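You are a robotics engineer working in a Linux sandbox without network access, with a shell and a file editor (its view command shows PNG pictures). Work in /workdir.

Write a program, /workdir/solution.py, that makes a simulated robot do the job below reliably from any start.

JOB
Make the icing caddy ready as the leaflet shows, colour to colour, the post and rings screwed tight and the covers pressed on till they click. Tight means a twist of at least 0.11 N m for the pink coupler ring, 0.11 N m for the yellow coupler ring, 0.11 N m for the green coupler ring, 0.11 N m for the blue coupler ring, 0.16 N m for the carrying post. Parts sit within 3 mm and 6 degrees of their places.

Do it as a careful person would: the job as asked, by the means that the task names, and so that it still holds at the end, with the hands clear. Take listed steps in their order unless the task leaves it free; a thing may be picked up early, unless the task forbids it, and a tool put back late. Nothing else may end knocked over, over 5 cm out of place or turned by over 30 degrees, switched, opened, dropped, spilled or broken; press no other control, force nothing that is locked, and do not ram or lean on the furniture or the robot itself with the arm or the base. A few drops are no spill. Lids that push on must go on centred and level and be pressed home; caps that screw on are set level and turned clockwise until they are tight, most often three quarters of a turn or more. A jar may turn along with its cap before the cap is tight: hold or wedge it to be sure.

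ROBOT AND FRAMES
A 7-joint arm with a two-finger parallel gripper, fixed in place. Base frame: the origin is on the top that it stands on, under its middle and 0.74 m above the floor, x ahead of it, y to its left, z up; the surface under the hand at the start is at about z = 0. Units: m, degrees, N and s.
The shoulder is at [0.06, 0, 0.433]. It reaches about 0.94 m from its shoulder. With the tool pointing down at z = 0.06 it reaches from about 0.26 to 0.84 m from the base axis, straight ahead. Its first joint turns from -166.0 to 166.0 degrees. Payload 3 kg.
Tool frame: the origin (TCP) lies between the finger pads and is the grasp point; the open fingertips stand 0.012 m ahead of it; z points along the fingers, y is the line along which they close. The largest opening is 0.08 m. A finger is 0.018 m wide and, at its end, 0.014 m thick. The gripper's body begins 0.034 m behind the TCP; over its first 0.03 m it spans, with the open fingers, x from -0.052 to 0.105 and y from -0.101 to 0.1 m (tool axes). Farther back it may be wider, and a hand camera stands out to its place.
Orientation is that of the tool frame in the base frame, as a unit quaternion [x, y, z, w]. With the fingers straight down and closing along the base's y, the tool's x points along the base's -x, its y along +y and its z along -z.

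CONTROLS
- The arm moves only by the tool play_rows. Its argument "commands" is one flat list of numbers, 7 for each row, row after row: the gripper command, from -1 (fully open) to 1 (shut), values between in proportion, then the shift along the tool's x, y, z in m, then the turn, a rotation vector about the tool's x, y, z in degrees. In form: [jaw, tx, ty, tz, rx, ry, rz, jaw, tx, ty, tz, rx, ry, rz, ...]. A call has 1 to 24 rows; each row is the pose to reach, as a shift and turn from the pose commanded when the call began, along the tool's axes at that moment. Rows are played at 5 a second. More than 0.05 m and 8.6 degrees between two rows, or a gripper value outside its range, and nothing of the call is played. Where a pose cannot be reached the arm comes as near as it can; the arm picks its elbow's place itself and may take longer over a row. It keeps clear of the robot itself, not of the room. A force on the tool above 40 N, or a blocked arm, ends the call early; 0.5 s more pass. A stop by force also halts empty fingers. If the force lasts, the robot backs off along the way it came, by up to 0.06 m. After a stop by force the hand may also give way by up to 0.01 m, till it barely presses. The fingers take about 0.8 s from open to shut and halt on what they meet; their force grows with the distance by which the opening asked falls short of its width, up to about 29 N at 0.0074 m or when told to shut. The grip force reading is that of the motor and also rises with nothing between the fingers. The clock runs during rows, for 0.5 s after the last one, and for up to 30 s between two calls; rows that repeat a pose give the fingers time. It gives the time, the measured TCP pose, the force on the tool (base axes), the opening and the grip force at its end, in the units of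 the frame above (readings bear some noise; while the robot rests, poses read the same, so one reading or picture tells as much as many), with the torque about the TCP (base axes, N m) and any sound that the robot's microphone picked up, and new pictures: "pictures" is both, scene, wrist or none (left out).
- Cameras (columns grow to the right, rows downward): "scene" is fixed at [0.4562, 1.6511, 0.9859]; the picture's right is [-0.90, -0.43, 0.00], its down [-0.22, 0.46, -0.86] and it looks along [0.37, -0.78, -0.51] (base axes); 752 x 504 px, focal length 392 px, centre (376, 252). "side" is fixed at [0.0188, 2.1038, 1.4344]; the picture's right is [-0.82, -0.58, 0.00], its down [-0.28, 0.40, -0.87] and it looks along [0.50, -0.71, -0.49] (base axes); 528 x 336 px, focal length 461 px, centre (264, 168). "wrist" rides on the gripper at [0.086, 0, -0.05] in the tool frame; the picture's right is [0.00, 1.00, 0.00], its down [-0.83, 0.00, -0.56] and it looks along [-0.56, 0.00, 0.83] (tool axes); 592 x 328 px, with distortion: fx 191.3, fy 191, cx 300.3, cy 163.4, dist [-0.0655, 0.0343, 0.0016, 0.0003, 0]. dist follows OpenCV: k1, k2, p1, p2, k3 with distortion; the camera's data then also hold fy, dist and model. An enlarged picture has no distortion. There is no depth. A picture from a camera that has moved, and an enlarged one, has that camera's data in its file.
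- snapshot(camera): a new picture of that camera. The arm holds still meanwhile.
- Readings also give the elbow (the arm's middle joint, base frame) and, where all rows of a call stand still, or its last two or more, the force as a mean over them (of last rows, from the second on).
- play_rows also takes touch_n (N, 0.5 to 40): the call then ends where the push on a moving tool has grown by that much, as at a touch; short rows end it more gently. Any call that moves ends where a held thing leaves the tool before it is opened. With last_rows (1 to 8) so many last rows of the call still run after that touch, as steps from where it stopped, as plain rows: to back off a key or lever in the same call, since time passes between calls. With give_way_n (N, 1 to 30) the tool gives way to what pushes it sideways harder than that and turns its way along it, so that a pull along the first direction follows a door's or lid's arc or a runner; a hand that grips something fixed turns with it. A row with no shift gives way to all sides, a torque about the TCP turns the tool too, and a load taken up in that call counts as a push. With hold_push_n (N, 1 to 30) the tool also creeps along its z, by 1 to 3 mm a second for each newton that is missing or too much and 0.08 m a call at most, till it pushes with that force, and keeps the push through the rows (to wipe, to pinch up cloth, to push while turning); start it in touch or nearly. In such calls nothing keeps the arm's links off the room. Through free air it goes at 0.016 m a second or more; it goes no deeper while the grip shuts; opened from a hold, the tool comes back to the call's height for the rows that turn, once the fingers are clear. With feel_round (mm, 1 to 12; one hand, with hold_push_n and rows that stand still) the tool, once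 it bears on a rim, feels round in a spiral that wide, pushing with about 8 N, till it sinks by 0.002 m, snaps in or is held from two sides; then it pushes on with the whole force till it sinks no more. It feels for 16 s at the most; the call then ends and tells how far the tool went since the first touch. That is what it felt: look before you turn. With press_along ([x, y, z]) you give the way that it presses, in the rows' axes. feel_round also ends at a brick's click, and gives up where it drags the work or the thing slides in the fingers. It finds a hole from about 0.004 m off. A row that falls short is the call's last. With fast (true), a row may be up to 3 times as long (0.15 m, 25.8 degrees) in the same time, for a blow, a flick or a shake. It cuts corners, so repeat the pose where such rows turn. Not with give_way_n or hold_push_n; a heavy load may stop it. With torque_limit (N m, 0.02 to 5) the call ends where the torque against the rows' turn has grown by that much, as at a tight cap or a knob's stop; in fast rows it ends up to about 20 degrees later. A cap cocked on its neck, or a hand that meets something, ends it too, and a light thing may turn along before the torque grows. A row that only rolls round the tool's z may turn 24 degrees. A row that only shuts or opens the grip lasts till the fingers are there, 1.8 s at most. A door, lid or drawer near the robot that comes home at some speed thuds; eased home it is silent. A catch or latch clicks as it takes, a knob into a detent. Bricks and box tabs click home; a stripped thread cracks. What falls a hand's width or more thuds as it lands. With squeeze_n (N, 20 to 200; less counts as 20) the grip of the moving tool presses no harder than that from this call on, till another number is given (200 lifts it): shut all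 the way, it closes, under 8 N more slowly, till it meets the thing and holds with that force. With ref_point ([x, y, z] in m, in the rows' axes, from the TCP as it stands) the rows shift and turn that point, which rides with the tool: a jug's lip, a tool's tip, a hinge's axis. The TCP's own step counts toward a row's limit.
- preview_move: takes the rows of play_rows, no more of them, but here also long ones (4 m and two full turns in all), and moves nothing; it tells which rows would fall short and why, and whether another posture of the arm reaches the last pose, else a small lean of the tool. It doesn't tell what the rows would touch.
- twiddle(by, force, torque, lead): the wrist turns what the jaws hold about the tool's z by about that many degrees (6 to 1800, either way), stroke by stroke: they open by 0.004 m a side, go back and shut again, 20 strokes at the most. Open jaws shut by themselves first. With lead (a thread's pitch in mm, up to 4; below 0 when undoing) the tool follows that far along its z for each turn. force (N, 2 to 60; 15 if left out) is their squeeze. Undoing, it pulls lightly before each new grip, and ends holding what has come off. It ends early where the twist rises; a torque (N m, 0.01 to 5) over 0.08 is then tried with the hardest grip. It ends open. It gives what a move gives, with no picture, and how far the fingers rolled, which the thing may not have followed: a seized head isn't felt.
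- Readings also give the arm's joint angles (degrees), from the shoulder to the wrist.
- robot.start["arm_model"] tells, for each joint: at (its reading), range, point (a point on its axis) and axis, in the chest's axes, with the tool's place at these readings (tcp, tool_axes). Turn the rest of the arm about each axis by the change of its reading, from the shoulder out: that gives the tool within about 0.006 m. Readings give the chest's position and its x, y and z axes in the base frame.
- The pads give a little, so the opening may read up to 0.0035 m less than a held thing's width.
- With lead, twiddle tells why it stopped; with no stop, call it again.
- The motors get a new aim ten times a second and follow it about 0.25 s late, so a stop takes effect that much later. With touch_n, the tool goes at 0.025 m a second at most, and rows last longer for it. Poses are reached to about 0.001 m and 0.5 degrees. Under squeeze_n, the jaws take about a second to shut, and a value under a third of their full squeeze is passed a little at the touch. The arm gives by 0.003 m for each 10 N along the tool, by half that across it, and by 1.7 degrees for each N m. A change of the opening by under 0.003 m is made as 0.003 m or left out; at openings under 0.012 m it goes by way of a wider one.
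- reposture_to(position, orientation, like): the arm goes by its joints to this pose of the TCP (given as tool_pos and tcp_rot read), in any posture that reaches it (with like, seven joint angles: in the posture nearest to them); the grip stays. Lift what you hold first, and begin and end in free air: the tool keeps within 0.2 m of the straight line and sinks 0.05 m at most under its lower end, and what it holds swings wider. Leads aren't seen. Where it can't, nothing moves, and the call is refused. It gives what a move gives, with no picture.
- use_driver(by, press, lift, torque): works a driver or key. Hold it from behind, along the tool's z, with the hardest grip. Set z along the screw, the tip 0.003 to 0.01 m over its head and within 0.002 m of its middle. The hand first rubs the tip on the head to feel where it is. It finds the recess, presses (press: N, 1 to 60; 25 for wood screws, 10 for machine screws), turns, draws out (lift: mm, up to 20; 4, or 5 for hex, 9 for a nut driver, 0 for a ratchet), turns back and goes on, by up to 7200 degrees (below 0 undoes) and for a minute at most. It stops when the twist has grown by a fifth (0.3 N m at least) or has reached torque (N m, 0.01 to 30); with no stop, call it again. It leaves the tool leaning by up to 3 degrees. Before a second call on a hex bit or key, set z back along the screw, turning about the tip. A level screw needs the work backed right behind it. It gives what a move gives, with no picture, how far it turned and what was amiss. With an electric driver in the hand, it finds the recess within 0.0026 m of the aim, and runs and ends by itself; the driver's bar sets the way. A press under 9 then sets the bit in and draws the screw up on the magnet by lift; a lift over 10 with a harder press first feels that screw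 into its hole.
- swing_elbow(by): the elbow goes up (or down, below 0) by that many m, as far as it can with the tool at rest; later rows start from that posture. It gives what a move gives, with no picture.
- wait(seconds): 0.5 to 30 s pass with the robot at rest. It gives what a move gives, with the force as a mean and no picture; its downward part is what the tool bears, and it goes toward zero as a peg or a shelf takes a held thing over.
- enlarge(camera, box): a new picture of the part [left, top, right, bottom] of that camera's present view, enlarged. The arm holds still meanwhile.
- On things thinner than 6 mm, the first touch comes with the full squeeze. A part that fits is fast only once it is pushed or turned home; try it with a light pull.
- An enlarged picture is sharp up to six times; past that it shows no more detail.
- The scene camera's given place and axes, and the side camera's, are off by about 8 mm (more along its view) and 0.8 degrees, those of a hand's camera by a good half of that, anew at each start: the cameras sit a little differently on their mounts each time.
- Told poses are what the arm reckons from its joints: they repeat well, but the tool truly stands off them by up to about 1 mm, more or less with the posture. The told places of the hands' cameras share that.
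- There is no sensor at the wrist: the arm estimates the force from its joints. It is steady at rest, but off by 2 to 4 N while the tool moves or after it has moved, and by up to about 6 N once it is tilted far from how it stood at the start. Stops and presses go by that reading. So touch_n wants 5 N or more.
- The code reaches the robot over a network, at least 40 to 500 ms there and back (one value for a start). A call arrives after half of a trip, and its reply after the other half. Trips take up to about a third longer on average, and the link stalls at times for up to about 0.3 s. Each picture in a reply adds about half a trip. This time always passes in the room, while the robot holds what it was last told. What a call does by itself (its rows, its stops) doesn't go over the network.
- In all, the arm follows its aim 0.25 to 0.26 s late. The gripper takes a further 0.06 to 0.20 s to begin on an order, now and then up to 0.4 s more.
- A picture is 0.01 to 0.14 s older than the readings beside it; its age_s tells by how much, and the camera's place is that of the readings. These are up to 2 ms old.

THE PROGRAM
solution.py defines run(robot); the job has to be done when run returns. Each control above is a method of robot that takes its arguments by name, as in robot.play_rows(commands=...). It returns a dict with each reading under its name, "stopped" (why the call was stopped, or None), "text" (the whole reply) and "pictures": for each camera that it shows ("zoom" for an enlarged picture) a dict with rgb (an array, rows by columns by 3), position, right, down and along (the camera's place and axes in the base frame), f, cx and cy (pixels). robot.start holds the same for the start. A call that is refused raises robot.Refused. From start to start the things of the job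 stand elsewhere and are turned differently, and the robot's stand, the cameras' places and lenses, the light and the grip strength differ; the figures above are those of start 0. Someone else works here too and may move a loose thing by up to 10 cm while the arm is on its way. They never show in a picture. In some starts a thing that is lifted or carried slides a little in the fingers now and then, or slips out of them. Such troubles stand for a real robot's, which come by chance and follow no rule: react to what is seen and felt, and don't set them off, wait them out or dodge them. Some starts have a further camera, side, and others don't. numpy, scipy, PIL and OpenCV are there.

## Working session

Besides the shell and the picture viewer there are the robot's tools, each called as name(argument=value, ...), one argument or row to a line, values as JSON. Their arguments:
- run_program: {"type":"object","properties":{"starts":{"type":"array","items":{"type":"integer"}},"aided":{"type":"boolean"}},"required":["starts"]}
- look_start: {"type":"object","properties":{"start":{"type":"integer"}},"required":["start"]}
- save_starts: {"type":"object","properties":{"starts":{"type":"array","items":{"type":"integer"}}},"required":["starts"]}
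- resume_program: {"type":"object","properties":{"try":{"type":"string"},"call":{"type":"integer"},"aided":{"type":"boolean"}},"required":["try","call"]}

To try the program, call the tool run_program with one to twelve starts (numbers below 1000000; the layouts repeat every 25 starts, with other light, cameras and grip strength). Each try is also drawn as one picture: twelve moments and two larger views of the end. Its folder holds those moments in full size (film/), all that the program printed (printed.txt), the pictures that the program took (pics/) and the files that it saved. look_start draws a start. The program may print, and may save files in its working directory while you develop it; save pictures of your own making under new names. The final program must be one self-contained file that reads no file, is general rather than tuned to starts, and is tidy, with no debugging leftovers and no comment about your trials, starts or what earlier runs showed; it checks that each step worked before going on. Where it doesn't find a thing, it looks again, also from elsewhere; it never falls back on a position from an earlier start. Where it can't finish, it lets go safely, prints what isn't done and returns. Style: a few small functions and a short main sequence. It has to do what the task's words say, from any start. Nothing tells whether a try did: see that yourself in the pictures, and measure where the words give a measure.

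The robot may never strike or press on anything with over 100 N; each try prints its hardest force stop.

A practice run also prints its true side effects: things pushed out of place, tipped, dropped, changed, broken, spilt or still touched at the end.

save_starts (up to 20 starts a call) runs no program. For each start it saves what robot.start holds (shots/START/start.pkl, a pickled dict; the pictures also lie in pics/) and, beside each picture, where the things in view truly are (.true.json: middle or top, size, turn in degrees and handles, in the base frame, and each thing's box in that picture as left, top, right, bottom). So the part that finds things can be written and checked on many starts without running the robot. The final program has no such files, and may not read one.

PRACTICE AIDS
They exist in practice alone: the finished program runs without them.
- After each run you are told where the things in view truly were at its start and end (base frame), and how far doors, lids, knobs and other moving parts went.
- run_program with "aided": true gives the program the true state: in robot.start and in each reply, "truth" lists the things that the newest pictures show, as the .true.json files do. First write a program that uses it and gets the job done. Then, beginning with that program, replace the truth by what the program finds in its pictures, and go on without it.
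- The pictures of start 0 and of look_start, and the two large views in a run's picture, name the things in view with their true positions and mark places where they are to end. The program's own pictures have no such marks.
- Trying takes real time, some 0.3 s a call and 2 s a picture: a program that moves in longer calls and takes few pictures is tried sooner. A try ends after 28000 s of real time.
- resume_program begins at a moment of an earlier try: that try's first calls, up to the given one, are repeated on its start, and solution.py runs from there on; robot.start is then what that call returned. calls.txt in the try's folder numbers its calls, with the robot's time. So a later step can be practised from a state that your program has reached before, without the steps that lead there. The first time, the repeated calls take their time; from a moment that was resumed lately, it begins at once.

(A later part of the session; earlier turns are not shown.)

View /workdir/runs/003_start0/film.png

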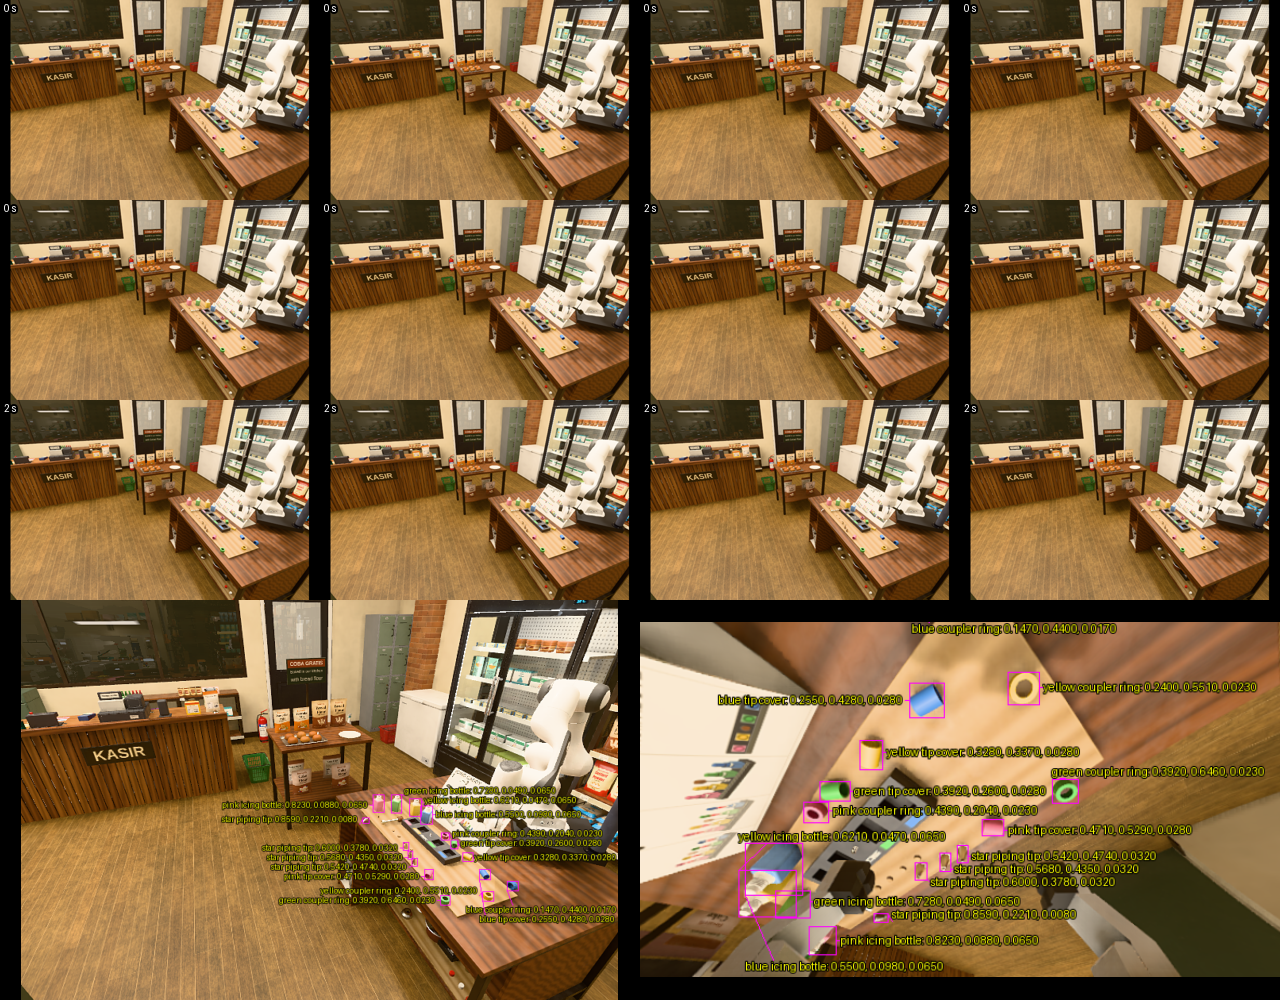

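View /workdir/runs/003_start0/pics/001_zoom.png

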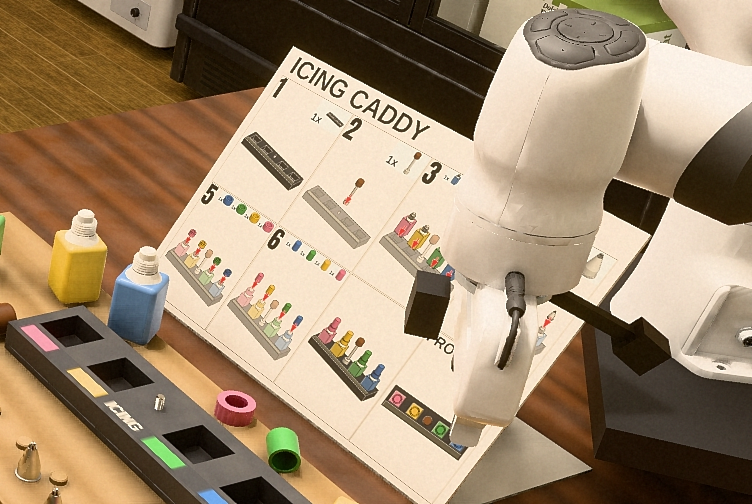

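View /workdir/runs/003_start0/pics/002_zoom.png

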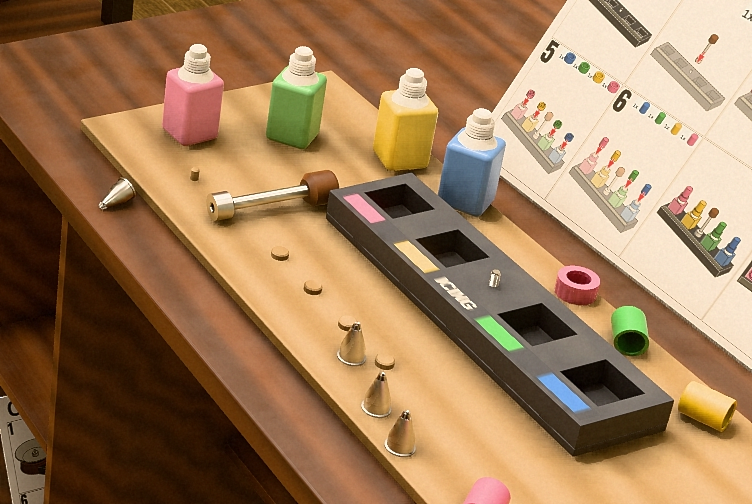

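View /workdir/runs/003_start0/pics/003_zoom.png

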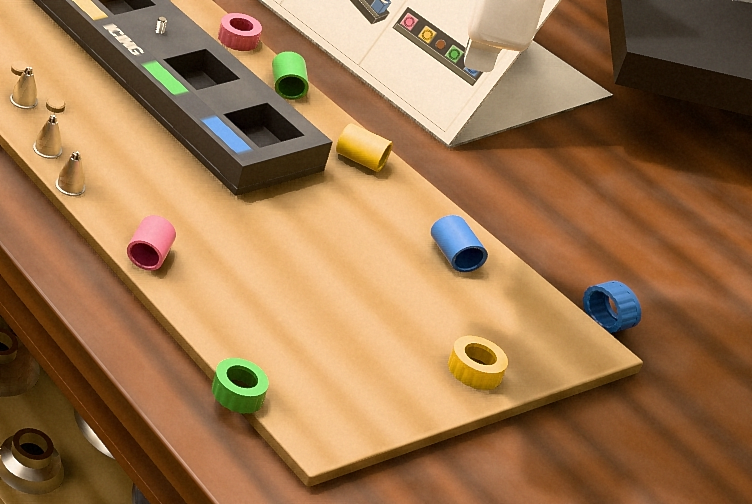

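View /workdir/runs/003_start0/pics/005_zoom.png

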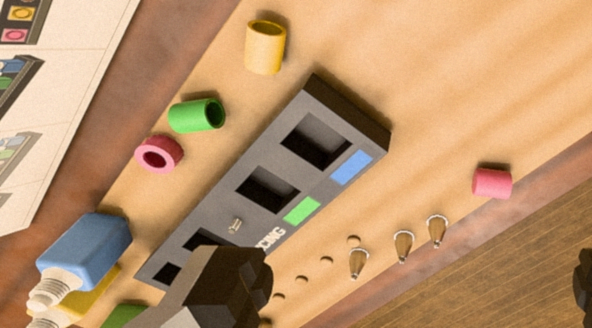

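```bash
cd /workdir; cat > truth_list.py <<'EOF'
import json,glob,sys,pickle
import numpy as np
for s in range(13):
    T={}
    for f in glob.glob(f'shots/{s}/pics/*.true.json'):
        for t in json.load(open(f))['things']:
            T[(t['name'],tuple(t['centre']))]=t
    d=pickle.load(open(f'shots/{s}/start.pkl','rb'))
    print('== start',s,d['tool_pos'],list(d['pictures']), np.round(d['pictures']['scene']['position'],2), d['pictures']['scene']['f'], d['pictures']['wrist']['f'],d['pictures']['wrist']['rgb'].shape)
    for k in sorted(T):
        t=T[k]
        print('   %-22s'%t['name'],t['centre'],t['size'],'yaw',t['yaw'],'tilt',t['tilt'],'r=%.2f'%np.hypot(*t['centre'][:2]))
EOF
python3 truth_list.py
```

```text
== start 0 [0.2957, 0.4736, 0.2648] ['scene', 'wrist', 'side'] [0.46 1.65 0.99] 391.9 191.3 (328, 592, 3)
   blue coupler ring      [0.147, 0.44, 0.017] [0.035, 0.035, 0.018] yaw -48.0 tilt 90 r=0.46
   blue icing bottle      [0.55, 0.098, 0.065] [0.044, 0.044, 0.101] yaw -13.0 tilt 0 r=0.56
   blue tip cover         [0.255, 0.428, 0.028] [0.028, 0.028, 0.035] yaw -89.0 tilt 90 r=0.50
   green coupler ring     [0.392, 0.646, 0.023] [0.035, 0.035, 0.018] yaw 88.0 tilt 0 r=0.76
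   green icing bottle     [0.728, 0.049, 0.065] [0.044, 0.044, 0.101] yaw -98.0 tilt 0 r=0.73
   green tip cover        [0.392, 0.26, 0.028] [0.028, 0.028, 0.035] yaw -100.0 tilt 90 r=0.47
   pink coupler ring      [0.439, 0.204, 0.023] [0.035, 0.035, 0.018] yaw 44.0 tilt 0 r=0.48
   pink icing bottle      [0.823, 0.088, 0.065] [0.044, 0.044, 0.101] yaw -41.0 tilt 0 r=0.83
   pink tip cover         [0.471, 0.529, 0.028] [0.028, 0.028, 0.035] yaw -119.0 tilt 90 r=0.71
   star piping tip        [0.542, 0.474, 0.032] [0.024, 0.022, 0.035] yaw -160.0 tilt 0 r=0.72
   star piping tip        [0.568, 0.435, 0.032] [0.024, 0.022, 0.035] yaw 21.0 tilt 0 r=0.72
   star piping tip        [0.6, 0.378, 0.032] [0.024, 0.022, 0.035] yaw -112.0 tilt 0 r=0.71
   star piping tip        [0.859, 0.221, 0.008] [0.024, 0.022, 0.035] yaw -45.0 tilt 107 r=0.89
   yellow coupler ring    [0.24, 0.551, 0.023] [0.035, 0.035, 0.018] yaw -15.0 tilt 0 r=0.60
   yellow icing bottle    [0.621, 0.047, 0.065] [0.044, 0.044, 0.101] yaw 122.0 tilt 0 r=0.62
   yellow tip cover       [0.328, 0.337, 0.028] [0.028, 0.028, 0.035] yaw -72.0 tilt 90 r=0.47
== start 1 [0.4835, 0.2823, 0.2764] ['scene', 'wrist', 'side'] [0.27 2.42 0.99] 604.1 191.3 (328, 592, 3)
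   blue coupler ring      [0.303, 0.486, 0.023] [0.035, 0.035, 0.018] yaw 3.0 tilt 0 r=0.57
   blue icing bottle      [0.569, 0.091, 0.065] [0.044, 0.044, 0.101] yaw 50.0 tilt 0 r=0.58
   blue tip cover         [0.218, 0.457, 0.028] [0.028, 0.028, 0.035] yaw 144.0 tilt 90 r=0.51
   green coupler ring     [0.572, 0.371, 0.023] [0.035, 0.035, 0.018] yaw -132.0 tilt 0 r=0.68
   green icing bottle     [0.735, 0.11, 0.065] [0.044, 0.044, 0.101] yaw -176.0 tilt 0 r=0.74
   green tip cover        [0.423, 0.597, 0.028] [0.028, 0.028, 0.035] yaw -77.0 tilt 90 r=0.73
   pink coupler ring      [0.405, 0.271, 0.023] [0.035, 0.035, 0.018] yaw -128.0 tilt 0 r=0.49
   pink icing bottle      [0.673, 0.025, 0.065] [0.044, 0.044, 0.101] yaw 161.0 tilt 0 r=0.67
   pink tip cover         [0.452, 0.192, 0.028] [0.028, 0.028, 0.035] yaw 128.0 tilt 90 r=0.49
   star piping tip        [0.503, 0.52, 0.032] [0.024, 0.022, 0.035] yaw -174.0 tilt 0 r=0.72
   star piping tip        [0.514, 0.457, 0.032] [0.024, 0.022, 0.035] yaw -117.0 tilt 0 r=0.69
   star piping tip        [0.618, 0.49, 0.008] [0.024, 0.022, 0.035] yaw 137.0 tilt 107 r=0.79
   star piping tip        [0.73, 0.194, 0.032] [0.024, 0.022, 0.035] yaw 166.0 tilt 0 r=0.76
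   yellow coupler ring    [0.387, 0.44, 0.023] [0.035, 0.035, 0.018] yaw 105.0 tilt 0 r=0.59
   yellow icing bottle    [0.846, -0.031, 0.065] [0.044, 0.044, 0.101] yaw 139.0 tilt 0 r=0.85
   yellow tip cover       [0.43, 0.476, 0.028] [0.028, 0.028, 0.035] yaw -46.0 tilt 90 r=0.64
== start 2 [0.5471, 0.1032, 0.3701] ['scene', 'wrist', 'side'] [0.33 1.8  1.19] 524.4 191.3 (328, 592, 3)
   blue coupler ring      [0.417, 0.619, 0.023] [0.035, 0.035, 0.018] yaw 152.0 tilt 0 r=0.75
   blue icing bottle      [0.689, -0.063, 0.065] [0.044, 0.044, 0.101] yaw -23.0 tilt 0 r=0.69
   blue tip cover         [0.316, 0.561, 0.028] [0.028, 0.028, 0.035] yaw -140.0 tilt 90 r=0.64
   green coupler ring     [0.523, 0.438, 0.023] [0.035, 0.035, 0.018] yaw -72.0 tilt 0 r=0.68
   green icing bottle     [0.787, -0.039, 0.065] [0.044, 0.044, 0.101] yaw 58.0 tilt 0 r=0.79
   green tip cover        [0.513, 0.582, 0.014] [0.028, 0.028, 0.035] yaw 44.0 tilt 90 r=0.78
   pink coupler ring      [0.516, 0.147, 0.023] [0.035, 0.035, 0.018] yaw 71.0 tilt 0 r=0.54
   pink icing bottle      [0.569, 0.065, 0.065] [0.044, 0.044, 0.101] yaw 45.0 tilt 0 r=0.57
   pink tip cover         [0.739, 0.351, 0.014] [0.028, 0.028, 0.035] yaw 31.0 tilt 90 r=0.82
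   star piping tip        [0.683, 0.237, 0.032] [0.024, 0.022, 0.035] yaw 46.0 tilt 0 r=0.72
   star piping tip        [0.741, 0.25, 0.032] [0.024, 0.022, 0.035] yaw -61.0 tilt 0 r=0.78
   star piping tip        [0.861, 0.168, 0.032] [0.024, 0.022, 0.035] yaw 144.0 tilt 0 r=0.88
   star piping tip        [0.876, 0.053, 0.032] [0.024, 0.022, 0.035] yaw -179.0 tilt 0 r=0.88
   yellow coupler ring    [0.284, 0.524, 0.023] [0.035, 0.035, 0.018] yaw 36.0 tilt 0 r=0.60
   yellow icing bottle    [0.779, 0.184, 0.065] [0.044, 0.044, 0.101] yaw -152.0 tilt 0 r=0.80
   yellow tip cover       [0.242, 0.439, 0.028] [0.028, 0.028, 0.035] yaw -145.0 tilt 90 r=0.50
== start 3 [0.094, 0.444, 0.3589] ['scene', 'wrist', 'side'] [0.1  1.91 1.04] 537.0 191.3 (328, 592, 3)
   blue coupler ring      [0.091, 0.511, 0.018] [0.035, 0.035, 0.018] yaw 124.0 tilt 40 r=0.52
   blue icing bottle      [0.728, 0.23, 0.065] [0.044, 0.044, 0.101] yaw -90.0 tilt 0 r=0.76
   blue tip cover         [0.179, 0.444, 0.027] [0.028, 0.028, 0.035] yaw -96.0 tilt 90 r=0.48
   green coupler ring     [0.237, 0.402, 0.023] [0.035, 0.035, 0.018] yaw 175.0 tilt 0 r=0.47
   green icing bottle     [0.528, 0.126, 0.065] [0.044, 0.044, 0.101] yaw -127.0 tilt 0 r=0.54
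   green tip cover        [0.484, 0.602, 0.014] [0.028, 0.028, 0.035] yaw 43.0 tilt 90 r=0.77
   pink coupler ring      [0.151, 0.606, 0.023] [0.035, 0.035, 0.018] yaw 60.0 tilt 0 r=0.62
   pink icing bottle      [0.629, 0.088, 0.065] [0.044, 0.044, 0.101] yaw 106.0 tilt 0 r=0.64
   pink tip cover         [0.251, 0.762, 0.028] [0.028, 0.028, 0.035] yaw 160.0 tilt 90 r=0.80
   star piping tip        [0.368, 0.3, 0.032] [0.024, 0.022, 0.035] yaw -2.0 tilt 0 r=0.47
   star piping tip        [0.514, 0.558, 0.008] [0.024, 0.022, 0.035] yaw -38.0 tilt 107 r=0.76
   star piping tip        [0.527, 0.361, 0.032] [0.024, 0.022, 0.035] yaw -34.0 tilt 0 r=0.64
   star piping tip        [0.571, 0.225, 0.032] [0.024, 0.022, 0.035] yaw -132.0 tilt 0 r=0.61
   yellow coupler ring    [0.18, 0.665, 0.023] [0.035, 0.035, 0.018] yaw -30.0 tilt 0 r=0.69
   yellow icing bottle    [0.469, 0.177, 0.065] [0.044, 0.044, 0.101] yaw -25.0 tilt 0 r=0.50
   yellow tip cover       [0.208, 0.733, 0.028] [0.028, 0.028, 0.035] yaw -33.0 tilt 90 r=0.76
== start 4 [0.1441, 0.5135, 0.3624] ['scene', 'wrist', 'side'] [0.25 1.6  0.96] 409.4 191.3 (328, 592, 3)
   blue coupler ring      [0.13, 0.705, 0.023] [0.035, 0.035, 0.018] yaw -145.0 tilt 0 r=0.72
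   blue icing bottle      [0.684, 0.191, 0.065] [0.044, 0.044, 0.101] yaw -177.0 tilt 0 r=0.71
   blue tip cover         [0.358, 0.289, 0.028] [0.028, 0.028, 0.035] yaw -135.0 tilt 90 r=0.46
   green coupler ring     [0.257, 0.766, 0.023] [0.035, 0.035, 0.018] yaw -70.0 tilt 0 r=0.81
   green icing bottle     [0.671, -0.006, 0.022] [0.044, 0.044, 0.101] yaw -125.0 tilt 90 r=0.67
   green tip cover        [0.21, 0.585, 0.028] [0.028, 0.028, 0.035] yaw 139.0 tilt 90 r=0.62
   pink coupler ring      [0.249, 0.624, 0.023] [0.035, 0.035, 0.018] yaw -108.0 tilt 0 r=0.67
   pink icing bottle      [0.503, 0.18, 0.065] [0.044, 0.044, 0.101] yaw -121.0 tilt 0 r=0.53
   pink tip cover         [0.368, 0.528, 0.028] [0.028, 0.028, 0.035] yaw -169.0 tilt 90 r=0.64
   star piping tip        [0.32, 0.323, 0.032] [0.024, 0.022, 0.035] yaw -128.0 tilt 0 r=0.45
   star piping tip        [0.418, 0.613, 0.032] [0.024, 0.022, 0.035] yaw -74.0 tilt 0 r=0.74
   star piping tip        [0.548, 0.53, 0.008] [0.024, 0.022, 0.035] yaw 124.0 tilt 107 r=0.76
   star piping tip        [0.737, 0.271, 0.032] [0.024, 0.022, 0.035] yaw -4.0 tilt 0 r=0.79
   yellow coupler ring    [0.321, 0.716, 0.023] [0.035, 0.035, 0.018] yaw 168.0 tilt 0 r=0.78
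   yellow icing bottle    [0.613, 0.382, 0.065] [0.044, 0.044, 0.101] yaw 142.0 tilt 0 r=0.72
   yellow tip cover       [0.233, 0.406, 0.028] [0.028, 0.028, 0.035] yaw -157.0 tilt 90 r=0.47
== start 5 [0.488, 0.1636, 0.3657] ['scene', 'wrist', 'side'] [1.22 0.78 0.8 ] 377.9 191.3 (328, 592, 3)
   blue coupler ring      [0.641, 0.191, 0.023] [0.035, 0.035, 0.018] yaw 140.0 tilt 0 r=0.67
   blue icing bottle      [0.697, -0.393, 0.065] [0.044, 0.044, 0.101] yaw -71.0 tilt 0 r=0.80
   blue tip cover         [0.781, 0.174, 0.014] [0.028, 0.028, 0.035] yaw -39.0 tilt 89 r=0.80
   green coupler ring     [0.734, 0.011, 0.023] [0.035, 0.035, 0.018] yaw 69.0 tilt 0 r=0.73
   green icing bottle     [0.355, -0.456, 0.022] [0.044, 0.044, 0.101] yaw 146.0 tilt 90 r=0.58
   green tip cover        [0.45, -0.023, 0.028] [0.028, 0.028, 0.035] yaw 134.0 tilt 90 r=0.45
   pink coupler ring      [0.425, 0.098, 0.017] [0.035, 0.035, 0.018] yaw 161.0 tilt 38 r=0.44
   pink icing bottle      [0.492, -0.556, 0.065] [0.044, 0.044, 0.101] yaw 29.0 tilt 0 r=0.74
   pink tip cover         [0.635, 0.086, 0.028] [0.028, 0.028, 0.035] yaw -177.0 tilt 90 r=0.64
   star piping tip        [0.457, -0.35, 0.032] [0.024, 0.022, 0.035] yaw -21.0 tilt 0 r=0.58
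   star piping tip        [0.469, -0.238, 0.032] [0.024, 0.022, 0.035] yaw -56.0 tilt 0 r=0.53
   star piping tip        [0.48, -0.165, 0.032] [0.024, 0.022, 0.035] yaw -108.0 tilt 0 r=0.51
   star piping tip        [0.634, -0.083, 0.032] [0.024, 0.022, 0.035] yaw 32.0 tilt 0 r=0.64
   yellow coupler ring    [0.567, 0.11, 0.023] [0.035, 0.035, 0.018] yaw -67.0 tilt 0 r=0.58
   yellow icing bottle    [0.718, -0.313, 0.065] [0.044, 0.044, 0.101] yaw 56.0 tilt 0 r=0.78
   yellow tip cover       [0.774, -0.112, 0.014] [0.028, 0.028, 0.035] yaw -24.0 tilt 90 r=0.78
== start 6 [0.2006, 0.4501, 0.2855] ['scene', 'wrist', 'side'] [-0.62  1.37  0.79] 399.3 191.3 (328, 592, 3)
   blue coupler ring      [0.094, 0.467, 0.023] [0.035, 0.035, 0.018] yaw -86.0 tilt 0 r=0.48
   blue icing bottle      [0.679, 0.483, 0.065] [0.044, 0.044, 0.101] yaw -132.0 tilt 0 r=0.83
   blue tip cover         [0.38, 0.667, 0.028] [0.028, 0.028, 0.035] yaw -66.0 tilt 90 r=0.77
   green coupler ring     [0.28, 0.658, 0.023] [0.035, 0.035, 0.018] yaw 164.0 tilt 0 r=0.72
   green icing bottle     [0.685, 0.393, 0.065] [0.044, 0.044, 0.101] yaw 0.0 tilt 0 r=0.79
   green tip cover        [0.292, 0.431, 0.028] [0.028, 0.028, 0.035] yaw -44.0 tilt 90 r=0.52
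   pink coupler ring      [-0.008, 0.495, 0.023] [0.035, 0.035, 0.018] yaw -72.0 tilt 0 r=0.50
   pink icing bottle      [0.712, 0.58, 0.065] [0.044, 0.044, 0.101] yaw 28.0 tilt 0 r=0.92
   pink tip cover         [0.003, 0.557, 0.028] [0.028, 0.028, 0.035] yaw 73.0 tilt 90 r=0.56
   star piping tip        [0.124, 0.635, 0.032] [0.024, 0.022, 0.035] yaw 73.0 tilt 0 r=0.65
   star piping tip        [0.2, 0.683, 0.032] [0.024, 0.022, 0.035] yaw 121.0 tilt 0 r=0.71
   star piping tip        [0.424, 0.398, 0.032] [0.024, 0.022, 0.035] yaw -18.0 tilt 0 r=0.58
   star piping tip        [0.752, 0.492, 0.032] [0.024, 0.022, 0.035] yaw -102.0 tilt 0 r=0.90
   yellow coupler ring    [0.009, 0.695, 0.017] [0.035, 0.035, 0.018] yaw 139.0 tilt 37 r=0.70
   yellow icing bottle    [0.776, 0.302, 0.022] [0.044, 0.044, 0.101] yaw -82.0 tilt 90 r=0.83
   yellow tip cover       [0.103, 0.582, 0.028] [0.028, 0.028, 0.035] yaw -107.0 tilt 90 r=0.59
== start 7 [0.4874, 0.2746, 0.2621] ['scene', 'wrist', 'side'] [0.51 1.62 1.55] 484.3 191.3 (328, 592, 3)
   blue coupler ring      [0.433, 0.365, 0.023] [0.035, 0.035, 0.018] yaw -12.0 tilt 0 r=0.57
   blue icing bottle      [0.7, -0.038, 0.065] [0.044, 0.044, 0.101] yaw -138.0 tilt 0 r=0.70
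   blue tip cover         [0.384, 0.512, 0.028] [0.028, 0.028, 0.035] yaw -161.0 tilt 90 r=0.64
   green coupler ring     [0.548, 0.487, 0.023] [0.035, 0.035, 0.018] yaw -180.0 tilt 0 r=0.73
   green icing bottle     [0.762, -0.144, 0.065] [0.044, 0.044, 0.101] yaw -28.0 tilt 0 r=0.78
   green tip cover        [0.651, 0.344, 0.028] [0.028, 0.028, 0.035] yaw 174.0 tilt 89 r=0.74
   pink coupler ring      [0.296, 0.409, 0.023] [0.035, 0.035, 0.018] yaw 42.0 tilt 0 r=0.50
   pink icing bottle      [0.847, -0.011, 0.065] [0.044, 0.044, 0.101] yaw 4.0 tilt 0 r=0.85
   pink tip cover         [0.362, 0.264, 0.027] [0.028, 0.028, 0.035] yaw -47.0 tilt 88 r=0.45
   star piping tip        [0.424, 0.24, 0.032] [0.024, 0.022, 0.035] yaw -170.0 tilt 0 r=0.49
   star piping tip        [0.757, 0.262, 0.032] [0.024, 0.022, 0.035] yaw 151.0 tilt 0 r=0.80
   star piping tip        [0.853, -0.091, 0.032] [0.024, 0.022, 0.035] yaw -162.0 tilt 0 r=0.86
   star piping tip        [0.916, 0.049, 0.032] [0.024, 0.022, 0.035] yaw 68.0 tilt 0 r=0.92
   yellow coupler ring    [0.59, 0.443, 0.023] [0.035, 0.035, 0.018] yaw 166.0 tilt 0 r=0.74
   yellow icing bottle    [0.819, 0.116, 0.065] [0.044, 0.044, 0.101] yaw 134.0 tilt 0 r=0.83
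   yellow tip cover       [0.324, 0.482, 0.028] [0.028, 0.028, 0.035] yaw -161.0 tilt 90 r=0.58
== start 8 [0.4315, 0.1232, 0.3303] ['scene', 'wrist', 'side'] [0.09 1.11 0.78] 433.7 191.3 (328, 592, 3)
   blue coupler ring      [0.242, 0.288, 0.017] [0.035, 0.035, 0.018] yaw -21.0 tilt 36 r=0.38
   blue icing bottle      [0.612, -0.037, 0.065] [0.044, 0.044, 0.101] yaw -173.0 tilt 0 r=0.61
   blue tip cover         [0.218, 0.421, 0.028] [0.028, 0.028, 0.035] yaw -149.0 tilt 90 r=0.47
   green coupler ring     [0.258, 0.481, 0.023] [0.035, 0.035, 0.018] yaw -120.0 tilt 0 r=0.55
   green icing bottle     [0.728, 0.194, 0.065] [0.044, 0.044, 0.101] yaw 170.0 tilt 0 r=0.75
   green tip cover        [0.557, 0.409, 0.028] [0.028, 0.028, 0.035] yaw -111.0 tilt 90 r=0.69
   pink coupler ring      [0.403, 0.457, 0.023] [0.035, 0.035, 0.018] yaw -118.0 tilt 0 r=0.61
   pink icing bottle      [0.709, -0.07, 0.065] [0.044, 0.044, 0.101] yaw 101.0 tilt 0 r=0.71
   pink tip cover         [0.619, 0.331, 0.028] [0.028, 0.028, 0.035] yaw -44.0 tilt 90 r=0.70
   star piping tip        [0.37, 0.187, 0.032] [0.024, 0.022, 0.035] yaw 6.0 tilt 0 r=0.41
   star piping tip        [0.425, 0.132, 0.032] [0.024, 0.022, 0.035] yaw 49.0 tilt 0 r=0.45
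   star piping tip        [0.753, 0.105, 0.032] [0.024, 0.022, 0.035] yaw 53.0 tilt 0 r=0.76
   star piping tip        [0.79, 0.039, 0.032] [0.024, 0.022, 0.035] yaw -81.0 tilt 0 r=0.79
   yellow coupler ring    [0.327, 0.248, 0.023] [0.035, 0.035, 0.018] yaw -91.0 tilt 0 r=0.41
   yellow icing bottle    [0.711, 0.067, 0.065] [0.044, 0.044, 0.101] yaw 166.0 tilt 0 r=0.71
   yellow tip cover       [0.371, 0.555, 0.028] [0.028, 0.028, 0.035] yaw 158.0 tilt 90 r=0.67
== start 9 [0.327, 0.337, 0.293] ['scene', 'wrist', 'side'] [0.06 1.69 0.65] 579.2 191.3 (328, 592, 3)
   blue coupler ring      [0.337, 0.346, 0.023] [0.035, 0.035, 0.018] yaw 171.0 tilt 0 r=0.48
   blue icing bottle      [0.915, -0.11, 0.022] [0.044, 0.044, 0.101] yaw 165.0 tilt 90 r=0.92
   blue tip cover         [0.657, 0.346, 0.028] [0.028, 0.028, 0.035] yaw 109.0 tilt 90 r=0.74
   green coupler ring     [0.285, 0.489, 0.023] [0.035, 0.035, 0.018] yaw -81.0 tilt 0 r=0.57
   green icing bottle     [0.892, 0.068, 0.065] [0.044, 0.044, 0.101] yaw 48.0 tilt 0 r=0.89
   green tip cover        [0.333, 0.548, 0.028] [0.028, 0.028, 0.035] yaw -81.0 tilt 90 r=0.64
   pink coupler ring      [0.29, 0.397, 0.023] [0.035, 0.035, 0.018] yaw -121.0 tilt 0 r=0.49
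   pink icing bottle      [0.671, 0.012, 0.065] [0.044, 0.044, 0.101] yaw -154.0 tilt 0 r=0.67
   pink tip cover         [0.375, 0.421, 0.028] [0.028, 0.028, 0.035] yaw 27.0 tilt 90 r=0.56
   star piping tip        [0.557, 0.088, 0.032] [0.024, 0.022, 0.035] yaw -150.0 tilt 0 r=0.56
   star piping tip        [0.701, 0.279, 0.032] [0.024, 0.022, 0.035] yaw -64.0 tilt 0 r=0.75
   star piping tip        [0.716, 0.196, 0.032] [0.024, 0.022, 0.035] yaw -90.0 tilt 0 r=0.74
   star piping tip        [0.786, 0.21, 0.032] [0.024, 0.022, 0.035] yaw -14.0 tilt 0 r=0.81
   yellow coupler ring    [0.523, 0.507, 0.023] [0.035, 0.035, 0.018] yaw 117.0 tilt 0 r=0.73
   yellow icing bottle    [0.748, 0.107, 0.065] [0.044, 0.044, 0.101] yaw 24.0 tilt 0 r=0.76
   yellow tip cover       [0.39, 0.285, 0.028] [0.028, 0.028, 0.035] yaw -172.0 tilt 90 r=0.48
== start 10 [0.2008, 0.5089, 0.3499] ['scene', 'wrist', 'side'] [-0.08  1.35  0.56] 527.6 191.3 (328, 592, 3)
   blue coupler ring      [0.101, 0.694, 0.023] [0.035, 0.035, 0.018] yaw 12.0 tilt 0 r=0.70
   blue icing bottle      [0.622, 0.365, 0.065] [0.044, 0.044, 0.101] yaw -39.0 tilt 0 r=0.72
   blue tip cover         [0.266, 0.742, 0.028] [0.028, 0.028, 0.035] yaw -48.0 tilt 90 r=0.79
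   green coupler ring     [0.178, 0.453, 0.023] [0.035, 0.035, 0.018] yaw 135.0 tilt 0 r=0.49
   green icing bottle     [0.559, 0.086, 0.065] [0.044, 0.044, 0.101] yaw 45.0 tilt 0 r=0.57
   green tip cover        [0.187, 0.71, 0.028] [0.028, 0.028, 0.035] yaw -165.0 tilt 90 r=0.73
   pink coupler ring      [0.415, 0.547, 0.023] [0.035, 0.035, 0.018] yaw 159.0 tilt 0 r=0.69
   pink icing bottle      [0.646, 0.108, 0.065] [0.044, 0.044, 0.101] yaw 83.0 tilt 0 r=0.65
   pink tip cover         [0.284, 0.641, 0.028] [0.028, 0.028, 0.035] yaw 148.0 tilt 90 r=0.70
   star piping tip        [0.171, 0.563, 0.032] [0.024, 0.022, 0.035] yaw 56.0 tilt 0 r=0.59
   star piping tip        [0.226, 0.594, 0.032] [0.024, 0.022, 0.035] yaw -127.0 tilt 0 r=0.64
   star piping tip        [0.558, 0.292, 0.032] [0.024, 0.022, 0.035] yaw -115.0 tilt 0 r=0.63
   star piping tip        [0.718, 0.3, 0.032] [0.024, 0.022, 0.035] yaw -10.0 tilt 0 r=0.78
   yellow coupler ring    [0.329, 0.681, 0.023] [0.035, 0.035, 0.018] yaw 176.0 tilt 0 r=0.76
   yellow icing bottle    [0.562, 0.461, 0.065] [0.044, 0.044, 0.101] yaw -45.0 tilt 0 r=0.73
   yellow tip cover       [0.247, 0.425, 0.028] [0.028, 0.028, 0.035] yaw -157.0 tilt 90 r=0.49
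== start 11 [0.2258, 0.4745, 0.3511] ['scene', 'wrist', 'side'] [-0.85  1.23  1.13] 537.3 191.3 (328, 592, 3)
   blue coupler ring      [0.237, 0.255, 0.023] [0.035, 0.035, 0.018] yaw 178.0 tilt 0 r=0.35
   blue icing bottle      [0.613, 0.358, 0.065] [0.044, 0.044, 0.101] yaw -94.0 tilt 0 r=0.71
   blue tip cover         [0.399, 0.511, 0.028] [0.028, 0.028, 0.035] yaw -62.0 tilt 89 r=0.65
   green coupler ring     [0.337, 0.499, 0.023] [0.035, 0.035, 0.018] yaw -129.0 tilt 0 r=0.60
   green icing bottle     [0.862, 0.272, 0.022] [0.044, 0.044, 0.101] yaw -75.0 tilt 90 r=0.90
   green tip cover        [0.161, 0.271, 0.028] [0.028, 0.028, 0.035] yaw -138.0 tilt 90 r=0.32
   pink coupler ring      [-0.03, 0.482, 0.023] [0.035, 0.035, 0.018] yaw -33.0 tilt 0 r=0.48
   pink icing bottle      [0.707, 0.494, 0.065] [0.044, 0.044, 0.101] yaw -123.0 tilt 0 r=0.86
   pink tip cover         [0.03, 0.513, 0.028] [0.028, 0.028, 0.035] yaw -140.0 tilt 89 r=0.51
   star piping tip        [0.138, 0.461, 0.032] [0.024, 0.022, 0.035] yaw -71.0 tilt 0 r=0.48
   star piping tip        [0.399, 0.45, 0.032] [0.024, 0.022, 0.035] yaw -40.0 tilt 0 r=0.60
   star piping tip        [0.552, 0.518, 0.032] [0.024, 0.022, 0.035] yaw -87.0 tilt 0 r=0.76
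   star piping tip        [0.627, 0.47, 0.032] [0.024, 0.022, 0.035] yaw 72.0 tilt 0 r=0.78
   yellow coupler ring    [0.092, 0.263, 0.023] [0.035, 0.035, 0.018] yaw -92.0 tilt 0 r=0.28
   yellow icing bottle    [0.49, 0.267, 0.065] [0.044, 0.044, 0.101] yaw -57.0 tilt 0 r=0.56
   yellow tip cover       [0.092, 0.523, 0.027] [0.028, 0.028, 0.035] yaw 15.0 tilt 90 r=0.53
== start 12 [0.2309, 0.4982, 0.2881] ['scene', 'wrist', 'side'] [0.54 2.07 0.98] 487.8 191.3 (328, 592, 3)
   blue coupler ring      [0.296, 0.322, 0.023] [0.035, 0.035, 0.018] yaw -177.0 tilt 0 r=0.44
   blue icing bottle      [0.443, 0.139, 0.065] [0.044, 0.044, 0.101] yaw 113.0 tilt 0 r=0.46
   blue tip cover         [0.219, 0.343, 0.028] [0.028, 0.028, 0.035] yaw -146.0 tilt 90 r=0.41
   carrying post          [0.69, -0.051, 0.029] [0.032, 0.032, 0.124] yaw 169.0 tilt 88 r=0.69
   green coupler ring     [0.383, 0.532, 0.023] [0.035, 0.035, 0.018] yaw 76.0 tilt 0 r=0.66
   green icing bottle     [0.711, 0.03, 0.065] [0.044, 0.044, 0.101] yaw 6.0 tilt 0 r=0.71
   green tip cover        [0.601, 0.349, 0.028] [0.028, 0.028, 0.035] yaw 180.0 tilt 90 r=0.69
   pink coupler ring      [0.369, 0.206, 0.023] [0.035, 0.035, 0.018] yaw 159.0 tilt 0 r=0.42
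   pink icing bottle      [0.589, -0.006, 0.065] [0.044, 0.044, 0.101] yaw -108.0 tilt 0 r=0.59
   pink tip cover         [0.539, 0.432, 0.028] [0.028, 0.028, 0.035] yaw 63.0 tilt 90 r=0.69
   star piping tip        [0.559, 0.273, 0.032] [0.024, 0.022, 0.035] yaw 146.0 tilt 0 r=0.62
   star piping tip        [0.692, 0.27, 0.032] [0.024, 0.022, 0.035] yaw 60.0 tilt 0 r=0.74
   star piping tip        [0.737, 0.143, 0.032] [0.024, 0.022, 0.035] yaw -52.0 tilt 0 r=0.75
   yellow coupler ring    [0.265, 0.444, 0.023] [0.035, 0.035, 0.018] yaw 42.0 tilt 0 r=0.52
   yellow icing bottle    [0.722, -0.171, 0.065] [0.044, 0.044, 0.101] yaw -58.0 tilt 0 r=0.74
   yellow tip cover       [0.211, 0.471, 0.028] [0.028, 0.028, 0.035] yaw -87.0 tilt 90 r=0.52
```

```bash
cd /workdir; mkdir -p tmp; cat > mont.py <<'EOF'
import sys,cv2,numpy as np
def mont(files,cols,w=None,out='tmp/m.png',label=True):
    ims=[cv2.imread(f) if isinstance(f,str) else f for f in files]
    if w is None: w=max(i.shape[1] for i in ims)
    ims=[cv2.resize(i,(w,int(i.shape[0]*w/i.shape[1])),interpolation=cv2.INTER_AREA if w<i.shape[1] else cv2.INTER_CUBIC) for i in ims]
    h=max(i.shape[0] for i in ims)
    rows=(len(ims)+cols-1)//cols
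    M=np.zeros((rows*h,cols*w,3),np.uint8)
    for k,i in enumerate(ims):
        i=i.copy()
        if label and isinstance(files[k],str):
            t='/'.join(files[k].split('/')[-3:]).replace('pics/','').replace('.png','')
            cv2.putText(i,t,(3,12),0,0.4,(0,0,0),3);cv2.putText(i,t,(3,12),0,0.4,(255,255,255),1)
        M[k//cols*h:k//cols*h+i.shape[0],k%cols*w:k%cols*w+w]=i
    cv2.imwrite(out,M)
if __name__=='__main__':
    mont(sys.argv[4:],int(sys.argv[1]),int(sys.argv[2]) or None,sys.argv[3])
EOF
python3 mont.py 3 592 tmp/m.png shots/{1,2,3,4,5,6,7,8,9,10,11,12}/pics/000_wrist.png; python3 mont.py 3 600 tmp/m2.png shots/{1,2,3,4,5,6,7,8,9,10,11,12}/pics/000_scene.png
```

```text
(no output)
```

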